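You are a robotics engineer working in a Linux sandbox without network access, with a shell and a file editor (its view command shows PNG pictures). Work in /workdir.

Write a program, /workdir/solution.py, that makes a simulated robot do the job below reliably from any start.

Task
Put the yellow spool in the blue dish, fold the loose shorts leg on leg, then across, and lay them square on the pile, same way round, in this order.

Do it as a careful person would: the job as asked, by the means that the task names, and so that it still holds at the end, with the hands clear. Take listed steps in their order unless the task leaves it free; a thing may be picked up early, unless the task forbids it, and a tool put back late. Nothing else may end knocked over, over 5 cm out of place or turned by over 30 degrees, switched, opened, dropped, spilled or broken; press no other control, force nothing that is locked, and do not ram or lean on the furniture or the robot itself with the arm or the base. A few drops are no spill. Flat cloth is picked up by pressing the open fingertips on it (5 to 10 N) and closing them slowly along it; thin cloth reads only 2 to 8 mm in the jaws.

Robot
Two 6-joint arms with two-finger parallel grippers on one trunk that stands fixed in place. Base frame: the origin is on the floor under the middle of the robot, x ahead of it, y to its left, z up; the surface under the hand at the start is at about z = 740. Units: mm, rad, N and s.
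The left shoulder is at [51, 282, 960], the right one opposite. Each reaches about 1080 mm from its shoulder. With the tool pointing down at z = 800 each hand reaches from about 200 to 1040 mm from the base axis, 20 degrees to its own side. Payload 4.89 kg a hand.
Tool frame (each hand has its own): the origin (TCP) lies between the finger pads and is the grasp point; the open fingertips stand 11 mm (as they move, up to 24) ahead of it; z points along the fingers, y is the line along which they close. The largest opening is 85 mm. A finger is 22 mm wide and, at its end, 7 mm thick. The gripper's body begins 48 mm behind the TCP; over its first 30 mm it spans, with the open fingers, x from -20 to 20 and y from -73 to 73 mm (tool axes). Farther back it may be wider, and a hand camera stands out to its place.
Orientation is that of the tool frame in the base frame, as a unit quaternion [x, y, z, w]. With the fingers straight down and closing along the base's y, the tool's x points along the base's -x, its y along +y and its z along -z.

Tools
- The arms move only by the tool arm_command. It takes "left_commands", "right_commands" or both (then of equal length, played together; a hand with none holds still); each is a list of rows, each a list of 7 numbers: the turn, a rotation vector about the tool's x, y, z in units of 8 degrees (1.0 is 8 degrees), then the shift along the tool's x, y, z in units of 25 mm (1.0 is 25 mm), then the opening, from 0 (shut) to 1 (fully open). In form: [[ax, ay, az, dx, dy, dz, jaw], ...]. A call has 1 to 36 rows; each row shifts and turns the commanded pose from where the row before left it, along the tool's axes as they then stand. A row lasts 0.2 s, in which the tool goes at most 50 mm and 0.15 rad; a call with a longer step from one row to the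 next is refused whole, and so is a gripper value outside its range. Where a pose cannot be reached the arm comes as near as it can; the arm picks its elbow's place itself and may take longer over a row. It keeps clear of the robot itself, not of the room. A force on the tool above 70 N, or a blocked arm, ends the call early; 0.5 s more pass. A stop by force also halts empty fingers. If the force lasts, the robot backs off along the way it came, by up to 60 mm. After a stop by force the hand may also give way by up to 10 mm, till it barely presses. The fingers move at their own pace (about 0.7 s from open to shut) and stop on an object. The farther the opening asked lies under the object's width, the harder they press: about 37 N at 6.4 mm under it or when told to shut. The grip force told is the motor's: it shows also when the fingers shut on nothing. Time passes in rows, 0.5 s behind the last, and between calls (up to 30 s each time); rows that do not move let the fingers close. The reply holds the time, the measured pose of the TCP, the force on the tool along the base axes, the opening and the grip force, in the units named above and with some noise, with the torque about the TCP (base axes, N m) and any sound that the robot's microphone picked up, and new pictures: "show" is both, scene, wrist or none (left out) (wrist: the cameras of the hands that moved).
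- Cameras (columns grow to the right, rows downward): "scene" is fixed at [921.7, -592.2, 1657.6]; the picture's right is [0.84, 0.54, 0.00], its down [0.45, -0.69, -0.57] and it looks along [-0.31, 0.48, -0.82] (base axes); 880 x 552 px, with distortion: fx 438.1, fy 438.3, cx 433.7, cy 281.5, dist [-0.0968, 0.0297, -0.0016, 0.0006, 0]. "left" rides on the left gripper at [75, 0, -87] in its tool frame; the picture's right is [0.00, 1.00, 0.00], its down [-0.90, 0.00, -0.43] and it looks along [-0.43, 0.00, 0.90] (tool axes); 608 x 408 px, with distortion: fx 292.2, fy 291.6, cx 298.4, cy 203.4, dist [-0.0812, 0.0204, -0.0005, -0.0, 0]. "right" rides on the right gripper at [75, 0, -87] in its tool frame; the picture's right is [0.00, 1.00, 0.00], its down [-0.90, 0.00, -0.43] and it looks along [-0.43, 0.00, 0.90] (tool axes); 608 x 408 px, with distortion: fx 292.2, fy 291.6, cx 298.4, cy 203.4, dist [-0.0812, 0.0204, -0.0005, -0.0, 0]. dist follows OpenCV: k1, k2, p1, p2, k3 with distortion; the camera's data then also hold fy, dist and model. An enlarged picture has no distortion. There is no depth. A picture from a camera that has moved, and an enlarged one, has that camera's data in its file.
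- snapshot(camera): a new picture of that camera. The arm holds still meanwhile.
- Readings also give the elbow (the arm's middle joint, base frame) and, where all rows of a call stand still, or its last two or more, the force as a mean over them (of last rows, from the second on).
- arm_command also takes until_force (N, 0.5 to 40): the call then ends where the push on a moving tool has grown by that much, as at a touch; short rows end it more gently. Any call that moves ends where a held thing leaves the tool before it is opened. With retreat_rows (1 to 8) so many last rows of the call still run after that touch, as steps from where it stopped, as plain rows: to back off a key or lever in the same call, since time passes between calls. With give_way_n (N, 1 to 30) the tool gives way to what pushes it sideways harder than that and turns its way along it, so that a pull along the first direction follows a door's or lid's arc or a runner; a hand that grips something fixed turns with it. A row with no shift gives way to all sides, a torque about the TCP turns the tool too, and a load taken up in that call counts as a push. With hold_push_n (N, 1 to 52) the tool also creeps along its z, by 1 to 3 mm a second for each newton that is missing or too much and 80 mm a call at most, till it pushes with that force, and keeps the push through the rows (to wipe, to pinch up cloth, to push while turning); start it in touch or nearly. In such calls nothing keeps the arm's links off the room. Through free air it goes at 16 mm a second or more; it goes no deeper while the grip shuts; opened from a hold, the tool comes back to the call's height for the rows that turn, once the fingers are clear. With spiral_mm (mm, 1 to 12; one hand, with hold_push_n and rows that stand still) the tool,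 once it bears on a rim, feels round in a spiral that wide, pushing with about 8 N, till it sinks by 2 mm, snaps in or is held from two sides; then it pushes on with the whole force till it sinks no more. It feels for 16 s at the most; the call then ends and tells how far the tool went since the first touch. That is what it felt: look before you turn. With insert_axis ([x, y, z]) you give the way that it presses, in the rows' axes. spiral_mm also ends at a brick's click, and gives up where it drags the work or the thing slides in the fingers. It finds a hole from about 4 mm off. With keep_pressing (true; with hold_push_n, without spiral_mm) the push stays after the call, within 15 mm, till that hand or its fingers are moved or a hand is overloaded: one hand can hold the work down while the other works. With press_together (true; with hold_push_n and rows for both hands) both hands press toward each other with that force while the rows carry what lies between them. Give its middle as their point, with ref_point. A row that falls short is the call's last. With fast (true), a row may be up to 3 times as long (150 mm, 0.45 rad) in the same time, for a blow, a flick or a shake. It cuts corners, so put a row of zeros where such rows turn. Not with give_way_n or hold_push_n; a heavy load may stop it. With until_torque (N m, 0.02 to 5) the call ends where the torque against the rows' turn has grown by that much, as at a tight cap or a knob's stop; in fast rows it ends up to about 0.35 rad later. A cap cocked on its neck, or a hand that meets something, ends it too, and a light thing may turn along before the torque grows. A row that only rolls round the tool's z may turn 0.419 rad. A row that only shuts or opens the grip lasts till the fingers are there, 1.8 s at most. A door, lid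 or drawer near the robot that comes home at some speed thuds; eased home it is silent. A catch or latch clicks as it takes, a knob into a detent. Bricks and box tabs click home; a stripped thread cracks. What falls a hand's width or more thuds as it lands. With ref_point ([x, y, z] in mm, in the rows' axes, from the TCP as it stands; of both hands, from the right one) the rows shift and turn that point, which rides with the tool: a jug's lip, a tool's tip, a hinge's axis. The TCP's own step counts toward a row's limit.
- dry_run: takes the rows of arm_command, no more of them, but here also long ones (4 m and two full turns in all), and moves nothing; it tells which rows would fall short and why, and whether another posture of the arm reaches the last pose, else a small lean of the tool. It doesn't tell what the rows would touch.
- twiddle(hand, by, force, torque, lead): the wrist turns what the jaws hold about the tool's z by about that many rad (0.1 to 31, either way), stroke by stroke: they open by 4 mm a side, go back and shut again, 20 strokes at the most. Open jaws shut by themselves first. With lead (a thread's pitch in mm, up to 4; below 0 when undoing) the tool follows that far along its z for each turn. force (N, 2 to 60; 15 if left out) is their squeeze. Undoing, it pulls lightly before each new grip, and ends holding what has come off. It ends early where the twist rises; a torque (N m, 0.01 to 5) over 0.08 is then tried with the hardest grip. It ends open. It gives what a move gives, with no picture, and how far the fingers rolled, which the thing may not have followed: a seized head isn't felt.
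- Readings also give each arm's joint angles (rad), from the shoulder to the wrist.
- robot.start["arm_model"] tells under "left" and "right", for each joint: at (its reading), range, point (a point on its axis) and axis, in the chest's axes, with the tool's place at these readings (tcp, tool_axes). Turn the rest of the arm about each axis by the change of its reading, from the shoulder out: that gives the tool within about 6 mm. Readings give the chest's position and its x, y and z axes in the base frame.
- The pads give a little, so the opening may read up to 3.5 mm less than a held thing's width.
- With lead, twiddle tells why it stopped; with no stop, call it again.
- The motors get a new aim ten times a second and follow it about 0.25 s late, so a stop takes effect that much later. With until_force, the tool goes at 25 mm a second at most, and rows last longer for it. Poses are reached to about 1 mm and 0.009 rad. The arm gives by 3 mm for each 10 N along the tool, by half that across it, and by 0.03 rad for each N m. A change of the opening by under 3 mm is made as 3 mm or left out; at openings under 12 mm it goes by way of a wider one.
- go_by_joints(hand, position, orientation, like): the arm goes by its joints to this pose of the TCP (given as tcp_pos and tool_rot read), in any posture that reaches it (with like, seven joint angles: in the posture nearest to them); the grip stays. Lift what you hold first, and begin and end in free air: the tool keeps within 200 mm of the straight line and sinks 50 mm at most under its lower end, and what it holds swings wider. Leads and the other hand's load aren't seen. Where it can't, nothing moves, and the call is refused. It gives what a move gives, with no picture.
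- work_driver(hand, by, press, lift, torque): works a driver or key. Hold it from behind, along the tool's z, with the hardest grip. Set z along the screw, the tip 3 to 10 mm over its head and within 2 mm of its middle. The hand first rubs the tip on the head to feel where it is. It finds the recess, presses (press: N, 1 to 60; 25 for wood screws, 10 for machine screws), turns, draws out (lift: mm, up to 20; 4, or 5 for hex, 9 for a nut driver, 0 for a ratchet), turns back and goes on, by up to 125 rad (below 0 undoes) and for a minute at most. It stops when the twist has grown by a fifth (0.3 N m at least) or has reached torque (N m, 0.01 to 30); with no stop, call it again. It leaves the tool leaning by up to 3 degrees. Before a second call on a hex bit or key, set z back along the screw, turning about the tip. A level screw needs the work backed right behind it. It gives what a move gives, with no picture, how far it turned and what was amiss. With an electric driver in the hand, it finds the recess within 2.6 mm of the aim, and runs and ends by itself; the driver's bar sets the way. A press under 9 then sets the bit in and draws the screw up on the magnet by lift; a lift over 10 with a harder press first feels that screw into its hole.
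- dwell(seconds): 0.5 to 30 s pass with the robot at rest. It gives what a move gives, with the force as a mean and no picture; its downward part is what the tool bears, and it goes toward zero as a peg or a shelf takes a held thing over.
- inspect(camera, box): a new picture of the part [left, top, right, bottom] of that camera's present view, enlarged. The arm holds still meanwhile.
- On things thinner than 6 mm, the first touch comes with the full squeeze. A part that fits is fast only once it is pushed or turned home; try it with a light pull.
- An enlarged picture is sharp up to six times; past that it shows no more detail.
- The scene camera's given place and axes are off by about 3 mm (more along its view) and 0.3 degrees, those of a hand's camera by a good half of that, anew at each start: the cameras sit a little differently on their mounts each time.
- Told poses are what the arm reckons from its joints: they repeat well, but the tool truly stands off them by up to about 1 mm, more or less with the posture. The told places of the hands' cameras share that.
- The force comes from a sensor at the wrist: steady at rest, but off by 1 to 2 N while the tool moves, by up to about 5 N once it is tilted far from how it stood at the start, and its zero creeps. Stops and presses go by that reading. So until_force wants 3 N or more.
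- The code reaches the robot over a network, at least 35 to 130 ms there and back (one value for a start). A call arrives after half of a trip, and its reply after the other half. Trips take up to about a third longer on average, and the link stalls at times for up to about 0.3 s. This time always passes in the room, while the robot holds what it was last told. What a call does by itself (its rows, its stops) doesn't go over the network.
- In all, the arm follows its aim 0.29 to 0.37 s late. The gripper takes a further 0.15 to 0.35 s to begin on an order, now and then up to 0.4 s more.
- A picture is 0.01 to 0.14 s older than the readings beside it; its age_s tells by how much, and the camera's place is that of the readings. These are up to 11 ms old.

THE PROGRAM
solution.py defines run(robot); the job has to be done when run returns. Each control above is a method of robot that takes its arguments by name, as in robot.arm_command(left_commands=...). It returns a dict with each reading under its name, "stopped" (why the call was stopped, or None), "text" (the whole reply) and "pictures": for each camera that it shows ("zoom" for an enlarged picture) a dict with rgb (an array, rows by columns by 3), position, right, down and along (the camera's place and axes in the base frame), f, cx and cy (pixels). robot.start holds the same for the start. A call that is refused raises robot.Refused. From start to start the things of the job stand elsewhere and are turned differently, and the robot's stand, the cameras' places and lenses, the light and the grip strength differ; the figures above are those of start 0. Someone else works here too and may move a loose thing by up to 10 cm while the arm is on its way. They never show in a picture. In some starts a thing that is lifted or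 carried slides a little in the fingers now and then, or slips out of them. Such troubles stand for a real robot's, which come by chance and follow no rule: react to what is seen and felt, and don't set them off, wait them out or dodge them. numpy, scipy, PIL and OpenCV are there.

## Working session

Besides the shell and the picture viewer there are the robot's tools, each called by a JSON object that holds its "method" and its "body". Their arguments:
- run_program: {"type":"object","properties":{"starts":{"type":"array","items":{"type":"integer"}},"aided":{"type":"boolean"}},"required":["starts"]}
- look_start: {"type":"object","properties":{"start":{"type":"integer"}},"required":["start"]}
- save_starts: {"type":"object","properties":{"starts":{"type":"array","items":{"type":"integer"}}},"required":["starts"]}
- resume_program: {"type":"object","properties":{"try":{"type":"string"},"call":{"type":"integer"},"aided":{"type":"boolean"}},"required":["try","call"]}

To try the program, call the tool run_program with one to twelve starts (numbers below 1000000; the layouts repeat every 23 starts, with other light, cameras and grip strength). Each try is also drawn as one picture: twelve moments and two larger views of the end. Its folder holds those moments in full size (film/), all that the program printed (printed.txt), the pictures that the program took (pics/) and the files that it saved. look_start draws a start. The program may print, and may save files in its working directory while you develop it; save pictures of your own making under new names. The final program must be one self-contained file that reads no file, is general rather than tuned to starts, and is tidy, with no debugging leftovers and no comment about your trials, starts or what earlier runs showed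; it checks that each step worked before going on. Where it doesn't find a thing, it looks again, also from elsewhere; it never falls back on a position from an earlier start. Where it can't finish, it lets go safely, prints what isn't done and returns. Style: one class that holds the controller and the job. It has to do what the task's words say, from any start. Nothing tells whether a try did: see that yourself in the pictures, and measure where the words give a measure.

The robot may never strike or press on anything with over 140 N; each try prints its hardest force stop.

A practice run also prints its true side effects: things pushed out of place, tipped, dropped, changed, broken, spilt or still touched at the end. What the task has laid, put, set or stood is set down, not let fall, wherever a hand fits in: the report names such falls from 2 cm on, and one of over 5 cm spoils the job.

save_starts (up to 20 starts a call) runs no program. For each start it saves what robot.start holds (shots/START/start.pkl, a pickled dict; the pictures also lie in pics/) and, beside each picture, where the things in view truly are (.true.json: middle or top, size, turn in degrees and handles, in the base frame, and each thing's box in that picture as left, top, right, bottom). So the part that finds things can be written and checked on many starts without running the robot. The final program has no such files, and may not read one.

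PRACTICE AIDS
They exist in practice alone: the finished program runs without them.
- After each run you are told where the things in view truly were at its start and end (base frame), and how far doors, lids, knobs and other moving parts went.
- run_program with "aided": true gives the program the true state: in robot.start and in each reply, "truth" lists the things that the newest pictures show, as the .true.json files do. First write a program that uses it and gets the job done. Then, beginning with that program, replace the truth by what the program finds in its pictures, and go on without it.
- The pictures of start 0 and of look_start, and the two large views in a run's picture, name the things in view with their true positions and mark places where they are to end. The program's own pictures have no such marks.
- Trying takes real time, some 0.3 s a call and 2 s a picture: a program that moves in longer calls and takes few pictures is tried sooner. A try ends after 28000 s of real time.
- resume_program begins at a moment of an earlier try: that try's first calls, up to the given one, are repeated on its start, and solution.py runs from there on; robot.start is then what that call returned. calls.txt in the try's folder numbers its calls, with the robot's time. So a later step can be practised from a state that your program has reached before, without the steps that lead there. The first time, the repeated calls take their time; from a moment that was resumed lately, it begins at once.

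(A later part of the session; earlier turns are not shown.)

```bash
cd /workdir; sed -n 470,900p job.py
```

```text
        return morph(morph(grey, cv2.MORPH_OPEN, 2), cv2.MORPH_CLOSE, 3)

    def colour_blob(self, pic, colour):
        """The pixels of the largest yellow or blue thing on the table, or None."""
        red, green, blue = np.moveaxis(pic["tint"], 2, 0)
        hit = (blue < 0.55 * red) & (green > 0.7 * red) & (red > 0.35) if colour == "yellow" else (blue > 2.6 * red) & (blue > 0.35)
        hit = cv2.morphologyEx((hit & pic["clear"]).astype(np.uint8), cv2.MORPH_OPEN, np.ones((3, 3), np.uint8))
        count, labels, stats, middles = cv2.connectedComponentsWithStats(hit)
        best, most = None, 250.0 if colour == "yellow" else 2000.0
        for i in range(1, count):
            p = back_project(pic, middles[i], TABLE_TOP + 18)[0]
            area = stats[i, cv2.CC_STAT_AREA] * ((p - pic["position"]) @ pic["along"] / pic["f"]) ** 2
            if area > most and self.on_table(p[:2]):
                best, most = labels == i, area
        return best

    def spot_spool(self, pic):
        """The spool's middle and the heading of its axis, or None."""
        thread = self.colour_blob(pic, "yellow")
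        if thread is None:
            return None
        white = (pic["tint"][..., 2] > 1.17 * pic["tint"][..., 0]) & (pic["tint"][..., 0] > 0.7) & pic["clear"]
        body, whole = (back_project(pic, np.argwhere(part)[:, ::-1], TABLE_TOP + SPOOL_WIDTH / 2)[:, :2] for part in (thread, thread | white))
        whole = whole[np.linalg.norm(whole - body.mean(0), axis=1) < 40]
        return body.mean(0), heading(np.linalg.eigh(np.cov(whole.T))[1][:, 1])

    def spot_dish(self, pic):
        """The dish's middle and the heading of its long side, or None unless all of it shows."""
        blue = self.colour_blob(pic, "blue")
        if blue is None or not pic["clear"][cv2.dilate(blue.astype(np.uint8), np.ones((5, 5), np.uint8)) > 0].all():
            return None
        middle, size, angle = cv2.minAreaRect(back_project(pic, np.argwhere(blue)[:, ::-1], TABLE_TOP + 16)[:, :2].astype(np.float32))
        return np.array(middle), angle + (90 if size[1] > size[0] else 0)

    def survey(self):
        """Finds the table, the loose shorts and the pile."""
        pics = []
        for x, height in ((520, 700), (700, 640), (420, 640)):
            pics += self.look_from({"left": (x, 330), "right": (x, -480)}, height)
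            view = self.chart(pics)
            wood = blobs(morph(view["seen"] & (view["warmth"] > 0.76), cv2.MORPH_OPEN, 10), 0)[0]
            rows, columns = (np.where(sums > 0.3 * sums.max())[0] for sums in (wood.sum(1), wood.sum(0)))
            self.table = world([(rows[0], columns[0]), (rows[-1], columns[-1])])
            garments = blobs(self.cloth_in(view), 15000)[:2]
            edge_seen = all(sample(view["seen"], np.array([x, 0.0])) for x in (self.table[0, 0] - 12, self.table[1, 0] + 12))
            self.show("survey", view, self.cloth_in(view)); self.note(self.table.tolist(), edge_seen)  #DEV
            if len(garments) == 2 and edge_seen:
                break
        if len(garments) < 2:
            raise RuntimeError("the shorts or the pile are not in sight")
        self.wall = self.table[1, 0] - 15
        loose, self.pile = sorted(garments, key=lambda m: m.sum() / np.prod(cv2.minAreaRect(np.float32(np.argwhere(m)))[1]) + area_of(m) / 1e5)
        self.shorts_at = GRID[loose].mean(0)
        return pics

    def search(self, spot, pics, name):
        """What spot finds in these pictures, or else from other places over the table."""
        near, far = self.table[:, 0]
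        for x, y in [(None, None), (near + 250, 150), (far - 250, 150), (near + 250, 500), (far - 250, 500)]:
            if x is not None:
                pics = self.look_from({"left": (x, max(y, 250)), "right": (x, -y - 100)}, 550)
            found = [(dist(thing[0], pic["position"][:2]), thing) for pic in pics for thing in [spot(pic)] if thing]
            if found:
                return min(found, key=lambda f: f[0])[1]
        raise RuntimeError(f"the {name} is not in sight")

    # ---------------------------------------------------------------- the spool

    def grip_rotation(self, h, p, closing):
        """The most upright rotation at p whose fingers close along this heading."""
        out = self.outward(h, p)
        pose = self.reach_for(h, p, out + wrap(closing - 90 - out, 180))
        if pose is None:
            raise RuntimeError("a place is out of reach")
        return pose[1]

    def close_look(self, h, spot, place, name, height=280):
        pics = self.look_from({h: place}, height)
        return self.search(spot, pics, name)

    def see_to_spool(self):
        """Puts the spool in the dish unless it is seen there."""
        pics = self.survey() if self.room is None else self.look_from({"right": self.dish[0]}, 320)
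        spool = self.search(self.spot_spool, pics, "spool")
        self.dish = self.search(self.spot_dish, pics, "dish")
        for _ in range(7):
            h = min(HANDS, key=lambda h: max(dist(p, self.arms[h]["base"][:2]) for p in (spool[0], self.dish[0])))
            self.travel({OTHER[h]: self.rest_pose(OTHER[h])})
            self.dish = self.close_look(h, self.spot_dish, self.dish[0], "dish", 320)
            spool = self.close_look(h, self.spot_spool, spool[0], "spool")
            self.note("spool", spool, "dish", self.dish)  #DEV
            if self.in_dish(spool[0]):
                self.mark_obstacles()
                return True
            try:
                self.carry_spool(h, spool)
                spool = self.dish
            except RuntimeError as error:
                self.note("spool error", error)  #DEV
                self.move({h: (None, None, 0.7)}, self.raised([h], 90))
        raise RuntimeError("the spool is not in the dish")

    def in_dish(self, p):
        return np.all(np.abs(local(p, *self.dish)) < (42, 34))

    def carry_spool(self, h, spool):
        grip_z, carry_z = TABLE_TOP + 26, TABLE_TOP + 68
        rot = self.grip_rotation(h, at(spool[0], grip_z), spool[1] + 90)
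        self.travel({h: (at(spool[0], grip_z + 90), rot, 0.85)})
        seen = self.spot_spool(self.picture(h))
        if seen is None or dist(seen[0], spool[0]) > 12:
            raise RuntimeError("the spool has moved")
        self.move({h: (at(spool[0], grip_z),), "step": 25}, {h: ()}, {h: (None, None, 0.0)})
        self.move({h: (at(spool[0], carry_z),), "step": 20})
        self.expect_spool(h)
        for _ in range(3):
            rot = self.grip_rotation(h, at(self.dish[0], grip_z), self.dish[1])
            self.move({h: (at(self.dish[0], carry_z), rot), "step": 35})
            if self.over_dish(h):
                break
            self.move({h: (at(self.dish[0], carry_z + 150),), "step": 30})
            self.dish = self.spot_dish(self.picture(h)) or self.dish
        self.expect_spool(h)
        self.move({h: (at(self.dish[0], grip_z + 5),), "step": 15}, {"rows": 2})
        self.move({h: (None, None, 0.58)}, {h: (at(self.dish[0], grip_z + 95),), "step": 25})

    def over_dish(self, h):
        """Whether the hand's camera shows blue where the dish is expected."""
        view = self.chart([self.picture(h)], 10)
        inside = filled(placed([(-45, -35), (45, -35), (45, 35), (-45, 35)], *self.dish))
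        around = morph(inside, cv2.MORPH_DILATE, 60) & ~morph(inside, cv2.MORPH_DILATE, 30)
        blue = view["tint"][..., 2] > 2.0 * view["tint"][..., 0]
        wood = view["warmth"] > 0.5
        self.note("over dish", (inside & view["seen"]).sum(), (inside & view["seen"] & blue).sum(), (around & view["seen"] & blue).sum())  #DEV
        return (inside & view["seen"] & blue).sum() > 300 > (around & view["seen"] & blue).sum()

    def expect_spool(self, h):
        if not SPOOL_WIDTH - 12 < self.gap(h) < SPOOL_WIDTH + 22:
            raise RuntimeError("the spool is not in the hand")

    # ---------------------------------------------------------------- seeing the shorts

    def mark_obstacles(self):
        self.room = distance_to(self.pile | filled(placed([(-58, -48), (58, -48), (58, 48), (-58, 48)], *self.dish)))

    def loose_cloth(self, view):
        parts = blobs(self.cloth_in(view) & (self.room > 22), 3000)
        return ndimage.binary_fill_holes(parts[0]) if parts else None

    def look_at_shorts(self, height=660, apart=190):
        """The top view and the shorts' silhouette in it, from as many places as it takes to see all round them."""
        pics, middle, cloth = [], self.shorts_at, None
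        for shift in (0, 1, 2):
            x = np.clip(middle[0], self.table[0, 0] + 250, self.table[1, 0] - 250)
            ahead = (40, -170, 170)[shift]
            pics += self.look_from({"left": (x + ahead, max(middle[1] + apart, 130)), "right": (x - ahead, min(middle[1] - apart, 0))}, height)
            view = self.chart(pics)
            cloth = self.loose_cloth(view)
            if cloth is not None and view["seen"][morph(cloth, cv2.MORPH_DILATE, 10) & self.on_table(GRID)].all():
                break
        if cloth is None:
            return view, None
        self.shorts_at = GRID[cloth].mean(0)
        self.keep("look", pics); self.show("look", view, cloth)  #DEV
        return view, cloth

    @staticmethod
    def stripes(view, cloth):
        """The stripes' heading, doubled, as complex numbers of size up to one."""
        light = lightness(view)
        dx, dy = np.gradient(blur(light, 1.5) - blur(light, 5))
        inner = morph(cloth, cv2.MORPH_ERODE, 9)
        cosine, sine, energy = (blur(part * inner, 9) for part in (dy * dy - dx * dx, -2 * dx * dy, dx * dx + dy * dy))
        return (cosine + 1j * sine) / (energy + 1e-7)

    def edges(self, view, cloth):
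        """Stretches of the rim between two corners that look like an outer seam or the waist, best first."""
        rim = outline(cloth)
        along = tangents(rim)
        inward = along @ [[0, 1], [-1, 0]]
        grain = sample(self.stripes(view, cloth), rim + 22 * inward) / (along @ [1, 1j]) ** 2
        found = []
        for (first, bend, _), (last, other_bend, _) in itertools.permutations(corners_of(rim), 2):
            stretch = np.arange(first, last + (len(rim) if last < first else 0) + 1) % len(rim)
            chord, match = dist(rim[first], rim[last]), grain[stretch[5:-5]].mean() if len(stretch) > 50 else 0
            detour = 4.0 * (len(stretch) - 1) / chord - 1
            for kind, length, agreement in (("seam", SEAM, match.real), ("waist", WAIST, -match.real)):
                score = agreement - 2 * detour - (abs(chord - length) / 90) ** 2 + min(bend, other_bend, 80) / 200
                if score > 0.55 and agreement > 0.4:
                    found.append({"kind": kind, "score": score, "ends": rim[[first, last]], "hem_first": match.imag < 0})
        return sorted(found, key=lambda edge: -edge["score"])

    @staticmethod
    def fit(shape, cloth):
        """Where this outline lies best on the silhouette: origin, angle, and how far the two rims are apart at most."""
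        rim, model = resampled(outline(cloth), 1.0), resampled(shape, 6.0)
        tree, centre, found = cKDTree(rim), GRID[filled(placed(shape, (400, 0), 0))].mean(0) - (400, 0), []
        for angle in range(0, 360, 30):
            origin = GRID[cloth].mean(0) - placed(centre, (0, 0), angle)
            for _ in range(40):
                gaps, nearest = tree.query(placed(model, origin, angle))
                weight = 1 / (1 + (gaps / 12) ** 2)
                here, there = (np.average(p, axis=0, weights=weight) for p in (model, rim[nearest]))
                angle = math.degrees(np.angle(np.sum(weight * ((rim[nearest] - there) @ [1, 1j]) * ((model - here) @ [1, -1j]))))
                origin = there - placed(here, (0, 0), angle)
            misfit = max(gaps.max(), cKDTree(placed(model, origin, angle)).query(rim)[0].max())
            found.append((misfit / 150 - weight.mean(), origin, angle, misfit))
        return min(found, key=lambda fit: fit[0])[1:]

    # ---------------------------------------------------------------- handling cloth

    @staticmethod
    def pose_on_cloth(xy, yaw, lean, toward, rest):
        """The pose whose fingertips stand just over cloth that lies at this height above the table."""
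        rot = tool(yaw, lean, toward)
        return at(xy, TABLE_TOP + rest + 6 + 11 * abs(math.sin(math.radians(lean)))) - 20 * rot[:, 2], rot

    def grips(self, h, xy, closing, strict=None, rest=0.0):
        """Poses that put level fingertips on the cloth at xy, as (cost, pose, balls), cheapest first.
        They close along the given heading, or along any other at a cost of strict for each 30 degrees."""
        found, xy = [], np.clip(xy, self.table[0] + 26, self.table[1] - 26)
        for twist, lean in itertools.product(range(0, 360, 30 if strict else 180), (0, 13, -13, 26, -26, 38, -38, -48)):
            yaw = closing - 90 + twist
            p, rot = self.pose_on_cloth(xy, yaw, lean, yaw, rest)
            balls = [self.posture(h, p + rise * UP, rot, 0.982) for rise in (0, 70)]
            if balls[0] is not None and balls[1] is not None:
                cost = (strict or 0) * abs(wrap(twist, 180)) / 30 + abs(lean) / 16 + abs(wrap(yaw - self.outward(h, xy))) / 100
                found.append((cost, (p, rot), balls))
        return sorted(found, key=lambda grip: grip[0])

    def grip_pairs(self, spots, closing, strict=None):
        """Pairs of grips, one for each hand, that keep the arms apart, as (cost, poses), cheapest first."""
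        return self.pairs(*(self.grips(h, spots[h], closing, strict)[:30] for h in HANDS))

    def pairs(self, *choices):
        for left, right in sorted(itertools.product(*choices), key=lambda pair: pair[0][0] + pair[1][0]):
            if all(self.apart(*balls, ARM_ROOM + 4) for balls in zip(left[2], right[2])):
                yield left[0] + right[0], {"left": left[1], "right": right[1]}

    def gather(self, poses, opening, lift, give=0.0):
        """Presses the open fingertips on the cloth, shuts them and lifts a little.
        As they shut, a single hand shifts by the give, and two hands give each other slack."""
        opening = dict(zip(poses, np.broadcast_to(opening, len(poses))))
        self.travel({h: (p + 70 * UP, rot, opening[h] / FULL_GAP) for h, (p, rot) in poses.items()})
        self.move({"step": 25, **{h: (p,) for h, (p, _) in poses.items()}})
        slack = {h: give for h in poses}
        if len(poses) == 2:
            line = unit(self.pos("left") - self.pos("right"))
            slack = {h: -SIDE[h] * line * 0.35 * opening[h] * abs(line @ poses[h][1][:, 1]) for h in poses}
        shut = {h: (self.pos(h) + slack[h] + 0.2 * poses[h][1][:, 0], None, 0.0) for h in poses}
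        try:
            self.move({"rows": 2}, {"rows": max(6, int(max(opening.values()) / 10)), **shut}, hold_push_n=PINCH_PUSH)
        except RuntimeError as error:
            print("The pinch was cut short:", error)
        with contextlib.suppress(RuntimeError):
            self.move({"step": 15, **self.raised(poses, lift)})

    def pinch(self, poses, opening=46.0, least=0.0):
        """Picks up cloth. A hand that finds less than the least thickness between its fingers takes a second, wider pinch."""
        self.gather(poses, opening, 30)
        for h in [h for h in poses if self.gap(h) < least]:
            self.note("thin pinch", h, self.gap(h))  #DEV
            self.move({h: (None, None, 0.5)})
            self.gather({h: poses[h]}, FULL_GAP, 30)
        self.expect_cloth(poses)

    def holds(self, h):
        return self.jaw[h] == 0 and self.gap(h) > 1.0

    def expect_cloth(self, hands):
        if not all(self.holds(h) for h in hands):
            raise RuntimeError("the shorts are not in the hand")

    @staticmethod
    def withdrawal(poses):
        """The legs that draw hands back along their fingers and up."""
        return [{"step": step, **{h: (poses[h][0] - 35 * poses[h][1][:, 2] + rise * UP,) for h in HANDS if h in poses}} for step, rise in ((20, 0), (STEP, 45))]

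    def release(self, hands, opening=40.0):
        self.move({h: (None, None, opening / FULL_GAP) for h in hands}, *self.withdrawal({h: self.aim[h] for h in hands}))

    def clutter(self, points, room=45.0):
        """How badly cloth at these points would hang off the table or crowd the dish and the pile."""
        off = np.maximum(np.maximum(self.table[0] + 20 - points, points - self.table[1] + 25), 0).max(-1)
        crowd = np.maximum(room - sample(self.room, points), 0)
        return (off ** 2 + 4 * crowd ** 2).mean(-1) / 10

    def spots(self, step=30):
        (near, _), (far, left) = self.table
        return np.array(list(itertools.product(np.arange(near, far - 50, step), np.arange(-450, left + 250, step))))

    def reach(self, h, points):
        return np.linalg.norm(points - self.arms[h]["base"][:2], axis=-1)

    def trail(self, h, top, low, run, tail):
        """Lets the shorts hang from one hand and drags their lowest corner out on the table, toward the other hand.
        The hand sinks from top to low over the run, which leaves the corner about tail behind it."""
        other, plans = OTHER[h], []
        band = np.array(list(itertools.product(np.linspace(-tail - 90, -0.3 * low, 7), (-130, 0, 130))))
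        for angle in SIDE[h] * np.arange(45, 136, 15):
            way, ends = direction(angle), self.spots()
            cost = self.clutter(ends[:, None] + placed(band, (0, 0), angle)) + abs(abs(angle) - 90) / 15
            cost += (np.maximum(self.reach(other, ends - tail * way) - 720, 0) / 80) ** 2
            cost += (np.maximum(self.reach(h, ends - run * way) - 780, 0) / 80) ** 2
            cost += (np.maximum(420 - (ends - np.array([[0], [run]])[:, None] * way)[..., 0].min(0), 0) / 50) ** 2
            plans += [(cost[i], ends[i], way) for i in np.argsort(cost)[:12]]
        for _, end, way in sorted(plans, key=lambda plan: plan[0]):
            lift = self.pos(h)[:2] + 0.3 * (end - run * way - self.pos(h)[:2])
            legs = [{h: self.reach_for(h, at(lift, TABLE_TOP + 300)), other: self.rest_pose(other), "step": BRISK},
                    {h: self.reach_for(h, at(end - run * way, TABLE_TOP + top)), "step": BRISK}, {"rows": 2},
                    {h: self.reach_for(h, at(end - run / 2 * way, TABLE_TOP + (top + low) / 2)), "step": 42},
                    {h: self.reach_for(h, at(end, TABLE_TOP + low)), other: self.view_pose(other, end - (tail + 20) * way, 480, 60), "step": 42}]
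            if self.feasible(legs):
                self.note("trail", h, end, heading(way), _)  #DEV
                self.move(*legs)
                self.expect_cloth([h])
                return way
        raise RuntimeError("no room to hang the shorts")

    def take_tail(self, h, way):
        """Pinches the corner that trails farthest behind the other hand."""
        pics = [self.picture(h)]
        view = self.chart(pics, 8)
        cloth = self.loose_cloth(view)
        self.keep("tail", pics)  #DEV
        if cloth is None:
            raise RuntimeError("no corner of the shorts is in sight")
        rim = outline(cloth)
        tips = [(rim[i] @ way - 0.5 * min(bend, 100), rim[i], inward) for i, bend, inward in corners_of(rim, 25)
                if sample(view["seen"], rim[i] - 15 * inward)]
        self.show("tail", view, cloth, [min(tips, key=lambda tip: tip[0])[1]] if tips else [])  #DEV
        self.pinch_corner(h, [tip[1:] for tip in sorted(tips, key=lambda tip: tip[0])[:2]])

    def pinch_corner(self, h, corners):
        """Pinches the first of these corners, each a tip and the direction into the cloth, that the hand can get at."""
        for tip, inward in corners:
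            for _, (p, rot), _ in self.grips(h, tip + 22 * inward, heading(inward) + 90, 0.6)[:12]:
                if self.feasible([{h: (p,)}], {**self.aim, h: (p + 70 * UP, rot)}):
                    return self.pinch({h: (p, rot)})
        raise RuntimeError("no corner of the shorts is within reach")

    def lay_plans(self, span, run, footprint, bias, angles=range(-30, 31, 5)):
        """Places for laying what hangs from both hands, best first, as (the hands' last middle, the garment's heading).
        The hands come over the run, which is below zero toward the robot; the footprint is given from their middle."""
        plans, ends = [], self.spots(25)
        for angle in angles:
            ahead = direction(angle)
            cost = self.clutter(ends[:, None] + placed(footprint, (0, 0), angle)) + bias(ends, angle)
            for h in HANDS:
                last = ends + SIDE[h] * span / 2 * left_of(ahead)
                first = last - run * ahead
                cost += (np.maximum(self.reach(h, last) - 900, 0) / 60) ** 2 + 100 * (self.reach(h, last) > 1030)
                cost += (np.maximum(self.reach(h, first) - 950, 0) / 30) ** 2 + (np.maximum(first[:, 0] - self.wall + 70, 0) / 30) ** 2
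                cost += 100 * ((last[:, 0] > self.wall - 70) | (self.reach(h, last) < 335)) + (np.maximum(290 - first[:, 0], 0) / 30) ** 2
                cost += (np.maximum(self.table[0, 0] + 75 - last[:, 0], 0) / 20) ** 2
            plans += [(cost[i], ends[i], angle) for i in np.argsort(cost)[:6]]
        return [plan[1:] for plan in sorted(plans, key=lambda plan: plan[0])]

    def lay_legs(self, poses, end, angle, span, run, drop, lean=0.0):
        """The legs that lift the cloth from these grips till it hangs, and those that lay it down to end here,
        with the fingertips leaning back over it."""
        (left, _), (right, _) = poses["left"], poses["right"]
        line, held, ahead = heading(left - right), dist(left, right), direction(angle)
        swing, middle = wrap(angle + 90 - line), (left + right)[:2] / 2
        start, sway = end - run * ahead, abs(ahead[1]) * span / 2
        start = start + (np.clip(start[0], 295 + sway, min(self.wall - 60, 1020) - sway) - start[0]) * ahead

        def pair(place, height, width, share=1.0, lean=0.0):
            leg = {}
            for h in HANDS:
                p, yaw = at(place + SIDE[h] * width / 2 * direction(line + share * swing), TABLE_TOP + height), yaw_of(poses[h][1]) + share * swing
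                leg[h] = (p, tool(yaw, lean, heading(start - end))) if lean else self.reach_for(h, p, yaw)
            return leg

        low = max(left[2], right[2]) - TABLE_TOP
        lift = [{"step": BRISK, **pair(middle + share * (start - middle), low + rise * (drop + 30 - low), min(held, span), share)}
                for share, rise in ((0.3, 0.25), (0.65, 0.65), (1.0, 1.0))]
        down = [{"step": 38, **pair(start + share * (end - start), height, span, 1.0, lean * share)}
                for share, height in ((0.5, 0.47 * drop + 20), (0.93, 50 + lean / 5), (1.0, 28 + lean / 5))]
        return lift + [{"rows": 2}], down

    def stretch(self, most):
        """Draws the hands apart till the cloth between them is taut."""
        line = self.pos("left") - self.pos("right")
        gain = (most - np.linalg.norm(line)) / 2
        if gain > 4:
            wide = {h: self.reach_for(h, self.pos(h) + SIDE[h] * gain * unit(line), yaw_of(self.aim[h][1])) for h in HANDS}
            self.move({"step": 10, **wide}, until_force=4)
        self.expect_cloth(HANDS)
        return dist(self.pos("left"), self.pos("right"))

    # ---------------------------------------------------------------- spreading the shorts

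    def shake_out(self, cloth):
        """Works from any grip to two far corners, by taking the lowest one in turn, and lays the shorts by those.
        Each new shake begins at another place."""
        self.travel({"right": self.rest_pose("right")})
        self.shakes, self.lays = self.shakes + 1, 0
        if area_of(cloth) < 60000 and self.shakes % 2:
            depth = distance_to(~cloth)
            p = at(GRID[depth > 0.8 * depth.max()].mean(0), TABLE_TOP + 75)
            self.travel({"left": self.reach_for("left", p + 100 * UP, 0, 1.0)})
            self.move({"left": (p,), "step": 25}, {"left": (None, None, 0.0)})
            self.move({"step": 30, **self.raised(["left"], 60)})
            self.expect_cloth(["left"])
        else:
            rim = outline(cloth)
            tips = [(rim[i], inward) for i, _, inward in sorted(corners_of(rim, 25), key=lambda c: dist(rim[c[0]], self.shorts_at))]
            skip = (self.shakes - 2) % max(len(tips), 1)
            self.pinch_corner("left", tips[skip:] + tips[:skip])
        self.take_tail("right", self.trail("left", *((570, 190, 660, 400) if self.shakes == 1 else (640, 250, 620, 400))))
        self.move({"left": (None, None, 0.7), **self.raised(["right"], 40)}, self.raised(HANDS, 60))
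        self.take_tail("left", self.trail("right", 680, 340, 560, 440))
        self.lay_by_far_corners()

    def lay(self, end, angle, span, run, drop, taut):
        """Lifts what both hands hold, draws it taut, to the given width at most, and lays it down."""
        self.move(*self.lay_legs(self.aim, end, angle, span, run, drop)[0])
        span = min(self.stretch(taut) - 8, taut - 90 if run < 0 else taut)
        self.note("lay", end, angle, "span", span)  #DEV
        self.move(*self.lay_legs(self.aim, end, angle, span, run, drop)[1])
        self.shorts_at = end - 0.4 * run * direction(angle)
        return span

    def far_corner_lay(self, poses):
        """Where to lay the shorts by two far corners, toward the robot, from these grips; None if the arms can't."""
        footprint = np.array(list(itertools.product(np.linspace(-10, 450, 6), np.linspace(-290, 290, 7))))
        for end, angle in self.lay_plans(580, -560, footprint, lambda ends, angle: ((ends[:, 1] - 80) / 80) ** 2 + (angle / 12) ** 2)[:15]:
            if self.feasible(sum(self.lay_legs(poses, end, angle, 580, -560, 480), []), poses):
                return end, angle
        return None
```

```bash
cd /workdir; sed -n 900,1340p job.py
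```

```text
        return None

    def lay_by_far_corners(self):
        plan = self.far_corner_lay(self.aim)
        if plan is None:
            raise RuntimeError("no room to lay the shorts")
        self.lay(*plan, 580, -560, 480, 680)
        self.release(HANDS)

    def lay_by_hems(self, cloth, hems):
        """Lifts the shorts by the corners nearest to these two places and lays them out, which shows the waist."""
        rim, options = outline(cloth), []
        tips = [min(corners_of(rim), key=lambda corner: dist(rim[corner[0]], hem)) for hem in hems]
        for pair in (tips, tips[::-1]):
            choices = [self.grips(h, rim[i] + 22 * inward, heading(inward) + 90, 0.5)[:20] for h, (i, _, inward) in zip(HANDS, pair)]
            swing = abs(wrap(heading(rim[pair[0][0]] - rim[pair[1][0]]) - 90))
            options += [(cost + swing / 30, poses) for cost, poses in itertools.islice(self.pairs(*choices), 6)]
        for _, poses in sorted(options, key=lambda option: option[0]):
            if self.far_corner_lay(poses):
                self.pinch(poses)
                self.lay_by_far_corners()
                return True
        return False

    def lay_by_waist(self, cloth, ends):
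        """Lifts the shorts by the waist's corners, if they lie on the robot's side of it, and lays them out for folding."""
        along = unit(ends[1] - ends[0])
        if along[1] < 0.3:
            return False
        inside, spots = distance_to(~cloth), {}
        for h, end in zip(HANDS, ends[::-1]):
            wish = end - SIDE[h] * 20 * along + 14 * left_of(along)
            near = GRID[(inside >= 13) & (np.abs(GRID - wish).max(2) < 70)]
            spots[h] = near[np.linalg.norm(near - wish, axis=1).argmin()]
        footprint = placed(covering(SPREAD), (15, 0), 180)
        plans = self.lay_plans(290, 540, footprint, lambda ends, angle: ((ends[:, 1] - 100) / 150) ** 2
                               + ((angle - 0.05 * (ends[:, 1] - 100)) / 4) ** 2 + (np.maximum(ends[:, 0] - 800, 0) / 70) ** 2)
        for end, angle in plans[:4]:
            for _, poses in itertools.islice(self.grip_pairs(spots, heading(along), 1.0), 5):
                if self.feasible(sum(self.lay_legs(poses, end, angle, 280, 540, 470), []), poses):
                    self.pinch(poses)
                    self.lay(end, angle, 275, 540, 470, 345)
                    line = unit(self.pos("left") - self.pos("right"))
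                    self.move({"rows": 3, **{h: (self.pos(h) + SIDE[h] * 18 * line, None, 46 / FULL_GAP) for h in HANDS}}, {"rows": 3})
                    self.move({"step": 25, **self.raised(HANDS, 75)})
                    return True
        return False

    def put_down(self):
        """Lays down whatever cloth is still held, in the free part of the table, and opens the hands."""
        self.aim = {h: self.measured(h) for h in HANDS}
        holders = [h for h in HANDS if self.holds(h)]
        if holders and all(self.pos(h)[2] < TABLE_TOP + 120 for h in holders):
            self.release(holders)
            holders = []
        for h in HANDS:
            if h not in holders[:1]:
                self.move({h: (None, None, 0.6)}, {h: self.reach_for(h, at(self.pos(h), max(self.pos(h)[2], TABLE_TOP + 160)), yaw_of(self.aim[h][1])) or ()})
        self.travel({h: self.rest_pose(h) for h in HANDS if h not in holders[:1]})
        for h in holders[:1]:
            self.carry_to_free_place(h)

    def carry_to_free_place(self, h):
        spots = self.spots()
        ring = np.array([230 * direction(angle) for angle in range(0, 360, 30)])
        cost = self.clutter(spots[:, None] + ring) + (np.linalg.norm(spots - (self.table[0, 0] + 280, 120), axis=1) / 100) ** 2
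        self.shorts_at = spots[cost.argmin()]
        above = self.pos(h)[:2] + 0.15 * (self.shorts_at - self.pos(h)[:2])
        self.move(*({h: self.reach_for(h, at(place, TABLE_TOP + height))} for place, height in ((above, 600), (self.shorts_at, 600), (self.shorts_at, 50))))
        self.release([h])

    def spread_once(self, view, cloth):
        """One move toward flat shorts."""
        edges = self.edges(view, cloth)
        origin, angle, misfit = self.fit(SPREAD, bridged(cloth, 90))
        waists = [edge["ends"] for edge in edges if edge["kind"] == "waist"]
        hems = [edge["ends"][0 if edge["hem_first"] else 1] for edge in edges if edge["kind"] == "seam"]
        self.note("edges", [(e["kind"], round(e["score"], 2), np.round(e["ends"]).tolist()) for e in edges])  #DEV
        fresh, self.stage, self.lays = self.stage != LAID_BY_WAIST, LOOSE, self.lays + 1
        if waists and fresh and self.lays < 7 and self.lay_by_waist(cloth, waists[0]):
            self.stage = LAID_BY_WAIST
            return
        if misfit < 90:
            hems = placed(OUTER_SEAM[-1] * [(1, 1), (1, -1)], origin, angle)
        elif hems:
            rim = outline(cloth)
            hems = [hems[0], rim[np.linalg.norm(rim - hems[0], axis=1).argmax()]]
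        if len(hems) < 2 or self.lays > 5 or not self.lay_by_hems(cloth, hems):
            self.shake_out(cloth)

    # ---------------------------------------------------------------- folding

    @staticmethod
    def width_at(cloth, origin, angle, s, band=2.0):
        """The outermost places of the cloth on a band across the garment at this distance from its origin."""
        along, across = local(GRID[cloth], origin, angle).T
        across = across[np.abs(along - s) < band]
        if not len(across):
            raise RuntimeError("the shorts have moved")
        return placed([(s, across.min()), (s, across.max())], origin, angle)

    def fold(self, spots, closing, openings, drop, footprint, bias, angles):
        """Lifts the shorts at two spots on a fold's line, so that both sides hang, and lays them down doubled.
        Returns False, with nothing touched, where the arms can't."""
        span, run = dist(*spots.values()), -drop - 40
        grips = [poses for _, poses in itertools.islice(self.grip_pairs(spots, closing), 4)]
        for lean, (end, angle), poses in itertools.product((32, 20, 10, 0), self.lay_plans(span, run, footprint, bias, angles), grips):
            lift, down = self.lay_legs(poses, end, angle, span, run, drop, lean)
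            if self.feasible(lift + down + self.withdrawal(down[-1]), poses):
                self.note("fold", end, angle, lean, {h: (np.round(p), round(yaw_of(r)), round(math.degrees(math.acos(min(1, -r[2, 2]))))) for h, (p, r) in poses.items()})  #DEV
                self.pinch(poses, openings, TWO_LEGS)
                lift, down = self.lay_legs(self.aim, end, angle, span, run, drop, lean)
                self.move(*lift)
                self.snap("hung", "scene")  #DEV
                self.expect_cloth(HANDS)
                self.move(*down)
                self.release(HANDS, max(map(self.gap, HANDS)) + 18)
                self.shorts_at = placed(footprint.mean(0), end, angle)
                return True
        return False

    @staticmethod
    def bridge(cloth, origin, angle, widest):
        """The place nearest to the hems where the gap between the legs is no wider than this, the gap's width there,
        and how much of the legs lies beyond."""
        lines = placed(np.dstack(np.meshgrid(np.arange(230, 520, 4.0), np.arange(-110, 110, 1.0), indexing="ij")), origin, angle)
        bare = ~sample(cloth, lines)
        rows = np.argmax(np.r_[bare[:, :30].all(1) | bare[:, -30:].all(1), True])
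        middle, found = 110, None
        for i in range(max(rows - 7, 1)):
            if found and bare[i].sum() > widest:
                break
            middle = int(np.where(bare[i])[0].mean()) if bare[i].any() else middle
            found = lines[i, middle], bare[i].sum(), 4.0 * (rows - i)
        return found

    def fold_leg_on_leg(self, cloth, origin, angle):
        """Draws the legs together till one hand can take both near the hems, and folds from there to the waist's middle."""
        for _ in range(3):
            self.note("bridge", self.bridge(cloth, origin, angle, 44), self.bridge(cloth, origin, angle, 58))  #DEV
            grips = self.grips("right", self.bridge(cloth, origin, angle, 58)[0], angle + 90)
            if self.bridge(cloth, origin, angle, 44)[2] < 50 or not grips:
                break
            self.gather({"right": grips[0][1]}, FULL_GAP, 15)
            self.release(["right"])
            cloth = self.look_at_shorts(560)[1]
            if cloth is None:
                raise RuntimeError("the shorts are not in sight")
        waist = self.width_at(cloth, origin, angle, 0, 25).mean(0) + 25 * direction(angle)
        hems, slit, _ = self.bridge(cloth, origin, angle, 44)
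        footprint = (covering(HALVED) * (-1, 1) + (dist(waist, hems) / 2 + 25, -15))[:, ::-1]
        return self.fold({"left": waist, "right": hems}, angle + 90, (46, min(FULL_GAP, slit + 70)), 265, footprint,
                         lambda ends, angle: (np.linalg.norm(ends - (580, 140), axis=1) / 120) ** 2 + ((angle + 72) / 15) ** 2, range(-90, -44, 5))

    def fold_across(self, cloth, origin, angle):
        across, ends = left_of(direction(angle)), self.width_at(cloth, origin, angle, CROSS_FOLD)
        return self.fold({"left": ends[0] + 28 * across, "right": ends[1] - 36 * across}, angle, (70, FULL_GAP), 290, covering(FOLDED) + (0, 125),
                         lambda ends, angle: (np.linalg.norm(ends - (520, 0), axis=1) / 120) ** 2 + (angle / 15) ** 2, range(-30, 31, 5))

    # ---------------------------------------------------------------- the pile

    def look_at_pile(self):
        """The picture of the pile."""
        self.travel({"left": self.rest_pose("left"), "right": self.pile_view})
        self.state.update(self.robot.dwell(seconds=1.0))
        pics = [self.picture("right")]
        self.keep("pile", pics)  #DEV
        return pics

    def pile_in(self, view):
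        """The silhouette of the pile with all that lies on it."""
        parts = [part for part in blobs(self.cloth_in(view), 15000) if (part & self.pile).any()]
        if not parts:
            raise RuntimeError("the pile is not in sight")
        return ndimage.binary_fill_holes(max(parts, key=lambda part: (part & self.pile).sum()))

    def measure_pile(self):
        self.pile_view = self.view_pose("right", GRID[self.pile].mean(0), 560)
        pics = self.look_at_pile()
        pile = self.pile_in(self.chart(pics, PILE_HEIGHT))
        found = self.lies_like(FOLDED, pile, 25)
        if found:
            self.pile, self.target, self.bare_pile = pile, found, self.chart(pics, PILE_HEIGHT + 12)
            self.mark_obstacles()
        elif self.target is None:
            raise RuntimeError("the pile's edges are not clear")

    def shorts_on_pile(self):
        """The top view and the shorts' silhouette, told from the pile by the stripes that have changed since that lay bare."""
        view = self.chart(self.look_at_pile(), PILE_HEIGHT + 12)
        whole, bare = self.pile_in(view), self.pile_in(self.bare_pile)
        inner, across = morph(whole & bare, cv2.MORPH_ERODE, 6), direction(self.target[1] + 90)
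        change = blur(lightness(view) - lightness(self.bare_pile), 1.5)
        change = np.abs(sum(share * slope for share, slope in zip(across, np.gradient(change))))
        self.dbg = change / np.median(change[inner])  #DEV
        covered = morph(inner & (change > 0.65 * np.median(change[inner])), cv2.MORPH_CLOSE, 2)
        covered = morph(sum(blobs(covered, 80), whole & ~morph(bare, cv2.MORPH_DILATE, 4)), cv2.MORPH_CLOSE, 8)
        nearest = tuple(ndimage.distance_transform_edt(~inner, return_distances=False, return_indices=True))
        covered |= whole & ~inner & morph(covered, cv2.MORPH_DILATE, 4)[nearest]
        parts = blobs(morph(ndimage.binary_fill_holes(covered), cv2.MORPH_OPEN, 10), 20000)
        if not parts:
            raise RuntimeError("the shorts are not on the pile")
        return view, bridged(parts[0], 40) & whole

    def pile_leg(self, tips, yaws, tilts):
        """The cost and poses that put the fingertips at these places, or None. They keep as near as the arms allow to
        the wished tilts: leaning to the pile's right, swung about the vertical, and tipped back over the cloth."""
        right, choices = self.target[1] - 90, []
        changes = sorted(itertools.product(range(-40, 57, 8), (0, -14, 14, -28, 28, -42)), key=lambda change: math.hypot(*change))
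        for h in HANDS:
            (lean, swing, back), found = tilts[h], []
            for more, tipped in changes:
                rot = turn(at(direction(right), 0), back + tipped) @ turn(UP, swing) @ tool(right + yaws[h], lean + more, right)
                balls = self.posture(h, tips[h] - 20 * rot[:, 2], rot, 0.991)
                if balls is not None:
                    found.append(((more ** 2 + tipped ** 2) / 256, (tips[h] - 20 * rot[:, 2], rot), [balls]))
                if len(found) == 45:
                    break
            choices.append(found)
        return next(self.pairs(*choices), None)

    def pile_legs(self, ends, yaws, leans, backs, slant):
        """The cost and legs that lay the hanging bundle on the pile, far edge first, with the fingertips ending at these
        places. With a slant the far left corner lands first and the right hand last, which spares the left arm's reach."""
        way, cost, legs = direction(self.target[1] + slant), (slant / 22) ** 2, []
        first = placed((FOLDED_LENGTH, 0), *self.target) @ way
        for line, clearance in [(first, 45)] + [(line, 0) for line in np.linspace(first, min(end @ way for end in ends.values()), 7)]:
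            tips, tilts = {}, {}
            for h, most in zip(HANDS, (28, 15)):
                hang = max(line - ends[h] @ way, 0.0)
                free = min(1.0, hang / 120)
                tips[h] = at(ends[h] + hang * way, TABLE_TOP + PILE_HEIGHT + 17 * (1 - free) + hang + clearance)
                tilts[h] = leans[h] + min(slant, most) * free, slant * free, backs[h] * (1 - free)
            found = self.pile_leg(tips, yaws, tilts)
            if found is None:
                return math.inf, []
            cost, legs = cost + found[0] / 8, legs + [{"step": 30, **found[1]}]
        return cost, legs

    def pile_plan(self, spots, angle, ends):
        """The grips at these spots of a bundle that lies at this angle, the legs that carry it and those that lay it; or None."""
        best, ahead, right = (math.inf, None), at(direction(self.target[1]), 0), at(direction(self.target[1] - 90), 0)
        for yaws in ({"left": 0, "right": 0}, {"left": 0, "right": 180}):
            tips = {h: at(ends[h], TABLE_TOP + PILE_HEIGHT + 17) for h in HANDS}
            landing = self.pile_leg(tips, yaws, {"left": (20, 0, 20), "right": (-12, 0, 20)})
            if landing is None:
                continue
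            leans = {h: np.clip(math.degrees(math.asin(rot[:, 2] @ right)), -26, 32) for h, (_, rot) in landing[1].items()}
            backs = {h: min(heading((-rot[2, 2], rot[:, 2] @ ahead)), 20) for h, (_, rot) in landing[1].items()}
            grips = {h: self.pose_on_cloth(spots[h], angle - 90 + yaws[h], leans[h], angle - 90, 8) for h in HANDS}
            lift = [{"step": 40, **{h: (p + at(run * direction(angle), rise), rot) for h, (p, rot) in grips.items()}} for run, rise in ((60, 115), (130, 315))]
            for slant in range(0, self.most_slant + 1, 3):
                if (slant / 22) ** 2 > best[0]:
                    break
                cost, legs = self.pile_legs(ends, yaws, leans, backs, slant)
                if cost < best[0] and self.feasible(lift + legs, grips):
                    best = cost, (grips, lift + legs[:1] + [{"rows": 3}], legs[1:])
                    self.chosen = round(cost, 1), slant, yaws["right"], [(round(leans[h]), round(backs[h])) for h in HANDS], [[round(math.degrees(math.acos(-leg[h][1][2, 2]))) for leg in legs] for h in HANDS]  #DEV
            if best[1]:
                break
        return best[1]

    def lay_on_pile(self, cloth, origin, angle):
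        """Takes the bundle by both ends of its cross fold, lets it hang and lays it on the pile.
        Where the left hand can't quite reach its place, the right one draws the fold the rest of the way."""
        self.measure_pile()
        spots = {}
        for h, across in zip(HANDS, (-20, -240)):
            line = placed([(u, across) for u in np.arange(-60, 100, 1.0)], origin, angle)
            spots[h] = line[sample(cloth, line)][0] + 26 * direction(angle)
        ends = {h: placed((along, local(spots[h], origin, angle)[1] - 4), *self.target) for h, along in zip(HANDS, (35, 28))}
        leftward, nearer = direction(self.target[1] + 90), unit(self.arms["left"]["base"][:2] - self.target[0])
        for short in range(0, 91, 5):
            offset = short * unit(nearer + self.sideways * leftward)
            plan = self.pile_plan(spots, angle, {h: end + offset for h, end in ends.items()})
            if plan:
                break
        else:
            return False
        grips, carry, down = plan
        self.note("pile plan", np.round(placed(offset, (0, 0), -self.target[1])), self.chosen, self.target, ends)  #DEV
        self.pinch(grips, 75)
        self.move(*carry)
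        self.snap("carried", "scene")  #DEV
        self.expect_cloth(HANDS)
        self.stage = ON_PILE
        self.move(*down)
        p, rot = self.aim["left"]
        ways = [[{"left": (None, None, (self.gap("left") + 25) / FULL_GAP)}, {"step": 20, "left": (p - 40 * rot[:, 2] + at(ahead / 4 * direction(angle), 5),)},
                 {"left": (p - 40 * rot[:, 2] + at(150 * leftward + ahead * direction(angle), 70),)}, {"left": self.rest_pose("left")}] for ahead in (0, 40, 80)]
        self.move(*next((legs for legs in ways if self.feasible(legs)), ways[1]))
        if self.drag: self.move({"step": 8, "right": (self.pos("right") - at(offset @ leftward * leftward, 0),)})
        self.release(["right"], self.gap("right") + 25)
        return True

    def overhangs(self, cloth):
        """How far the shorts stick out past the pile's four sides; below zero where they fall short."""
        own, pile = (local(GRID[mask], *self.target) for mask in (cloth, self.pile))
        return np.r_[pile.min(0) - own.min(0), own.max(0) - pile.max(0)]

    def pull_plan(self, origin, angle):
        """The handle, its heading and the shift that best slide shorts from this place onto the pile's, or None if none helps.
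        Under a pull with some lever the cloth moves along the pull and turns by the lever over the square of its mean radius."""
        middle = placed(FOLDED_MIDDLE, origin, angle)
        wish = np.r_[placed(FOLDED_MIDDLE, *self.target) - middle, 150 * math.radians(wrap(self.target[1] - angle))]
        least, best = np.linalg.norm(wish) - 4, None
        for handle, facing in HANDLES:
            handle = placed(handle, origin, angle)
            lever = left_of(handle - middle)
            for way in angle + facing + np.arange(-50, 51, 10):
                spin = lever @ direction(way) / 110 ** 2
                effect = np.r_[direction(way), 150 * spin]
                amount = max(effect @ wish / (effect @ effect), 0.0)
                if dist(amount * effect, wish) < least:
                    least, best = dist(amount * effect, wish), (handle, angle + facing, amount * (direction(way) + spin * lever))
        return best

    def pull_on_pile(self, cloth, handle, facing, shift):
        """Pinches the rim of the shorts at this handle and draws it on."""
        way = unit(unit(shift) + 2 * direction(facing))
        line = handle + np.outer(np.arange(-70, 40.0), way)
        line = line[sample(cloth, line)]
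        grips = self.grips("right", line[-1] - 24 * way, heading(way), None, PILE_HEIGHT + 8) if len(line) else []
        self.note("pull", np.round(local(handle, *self.target)), round(facing - self.target[1]), np.round(placed(shift, (0, 0), -self.target[1])), len(grips))  #DEV
        if grips:
            self.gather({"right": grips[0][1]}, 60, 12, at(-self.give * way, 0))
            with contextlib.suppress(RuntimeError):
                self.move({"step": 10, "right": (self.pos("right") + at(shift * min(1.0, 60 / np.linalg.norm(shift)), 0),)}, {"rows": 2})
            self.release(["right"], self.gap("right") + 22)

    def square_on_pile(self):
        """Slides the shorts till their edges meet the pile's. Returns whether they then lie neatly on it."""
        for pulls_left in range(6, -1, -1):
            view, cloth = self.shorts_on_pile()
            origin, angle, misfit = self.fit(FOLDED, cloth)
            over, askew = self.overhangs(cloth), abs(wrap(angle - self.target[1]))
            pull = self.pull_plan(origin, angle)
            self.pile_note(view, cloth, origin, angle, misfit)  #DEV
            if not pulls_left or pull is None or misfit > 70 or (over.max() < 9 and over.min() > -18 and askew < 5):
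                break
            self.pull_on_pile(cloth, *pull)
        size = np.abs(over[:2] + over[2:]).max()
        return over.max() < 15 and over.min() > -24 and size < 24 and askew < 8 and misfit < 40 and self.smooth(view, cloth, self.target[1])

    def take_off_pile(self):
        """Pinches the shorts where they lie on the pile and lays them on the table again."""
        self.pile_view = self.view_pose("right", GRID[self.pile].mean(0), 560)
        view = self.chart(self.look_at_pile(), PILE_HEIGHT + 12)
        whole = self.pile_in(view)
        striped = blur(np.abs(self.stripes(view, whole)), 20) * morph(whole, cv2.MORPH_ERODE, 50)
        spot = GRID[np.unravel_index(striped.argmax(), striped.shape)]
        grips = self.grips("right", spot, self.target[1], 0.3, PILE_HEIGHT * sample(self.pile, spot) + 12)
        if not grips:
            raise RuntimeError("the shorts on the pile are out of reach")
        self.pinch({"right": grips[0][1]}, 70)
        self.stage, self.fresh_starts, self.lays = LOOSE, self.fresh_starts + 1, 0
        self.carry_to_free_place("right")
        self.measure_pile()

    # ---------------------------------------------------------------- the job

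    def lies_like(self, shape, cloth, slack, least=0.0):
        """The origin and angle of this outline if the silhouette keeps within the slack of it and is large enough, else None."""
        origin, angle, misfit = self.fit(shape, cloth)
        self.note("fit", len(shape), origin, angle, "misfit", misfit, "area", area_of(cloth)); self.fitted = placed(shape, origin, angle)  #DEV
        return (origin, angle) if misfit < slack and area_of(cloth) > least else None

    def smooth(self, view, cloth, angle):
        """Whether no flap lies on top with its stripes across this heading."""
        grain = (self.stripes(view, cloth) / (direction(angle) @ [1, 1j]) ** 2).real
        self.note("flaps", area_of(morph(cloth, cv2.MORPH_ERODE, 12) & (grain < -0.1)))  #DEV
        return area_of(morph(cloth, cv2.MORPH_ERODE, 12) & (grain < -0.1)) < 2000

    def advance(self):
        """Looks at the shorts and does the next step with them. Returns whether nothing more is to be done."""
        if self.stage == ON_PILE:
            self.neat = self.square_on_pile()
            if self.neat or self.fresh_starts == 2:
                return True
            self.take_off_pile()
            return False
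        view, cloth = self.look_at_shorts({FOLDED_ONCE: 520, FOLDED_TWICE: 480}.get(self.stage, 660))
        if cloth is None:
            self.take_off_pile()
            return False
        if self.stage == FOLDED_TWICE:
            place = self.lies_like(FOLDED, cloth, 36)
            if place and self.lay_on_pile(cloth, *place):
                return False
        if self.stage >= FOLDED_ONCE:
            place = self.lies_like(HALVED, cloth, 30)
            if place and self.smooth(view, cloth, place[1]) and self.fold_across(cloth, *place):
                self.stage = FOLDED_TWICE
                return False
        place = self.lies_like(SPREAD, bridged(cloth, 90), 80, 185000)
        if place and dist(*self.width_at(cloth, *place, 0, 25)) > WAIST - 45 and self.fold_leg_on_leg(cloth, *place):
            self.stage = FOLDED_ONCE
        else:
            self.spread_once(view, cloth)
        return False

    def persist(self, step, times):
        """Repeats a step, setting down what is held whenever it fails, till it reports success."""
        trouble = "no try came out right"
        for _ in range(times):
            try:
                if step():
                    return
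            except RuntimeError as error:
                trouble = error
                self.note("ERROR", error)  #DEV
                self.let_go()
        raise RuntimeError(trouble)

    def let_go(self):
        for _ in range(3):
            try:
                return self.put_down()
            except RuntimeError as error:
                print("Trouble in letting go:", error)

    def work(self):
        steps = [("putting the spool in the dish", self.see_to_spool, 3),
                 ("folding the shorts and laying them on the pile", self.advance, 50),
                 ("making sure that the spool is still in the dish", self.see_to_spool, 2)]
        for i, (_, step, times) in enumerate(steps):
            try:
                self.persist(step, times)
            except RuntimeError as error:
                print(f"Not done ({error}):", "; ".join(name for name, _, _ in steps[i:]))
                break
        else:
            print("The spool is in the dish, and the shorts lie folded on the pile." if self.neat else "Not done: the shorts are on the pile, but not neat.")
        self.let_go()


def run(robot):
    Job(robot).work()
```

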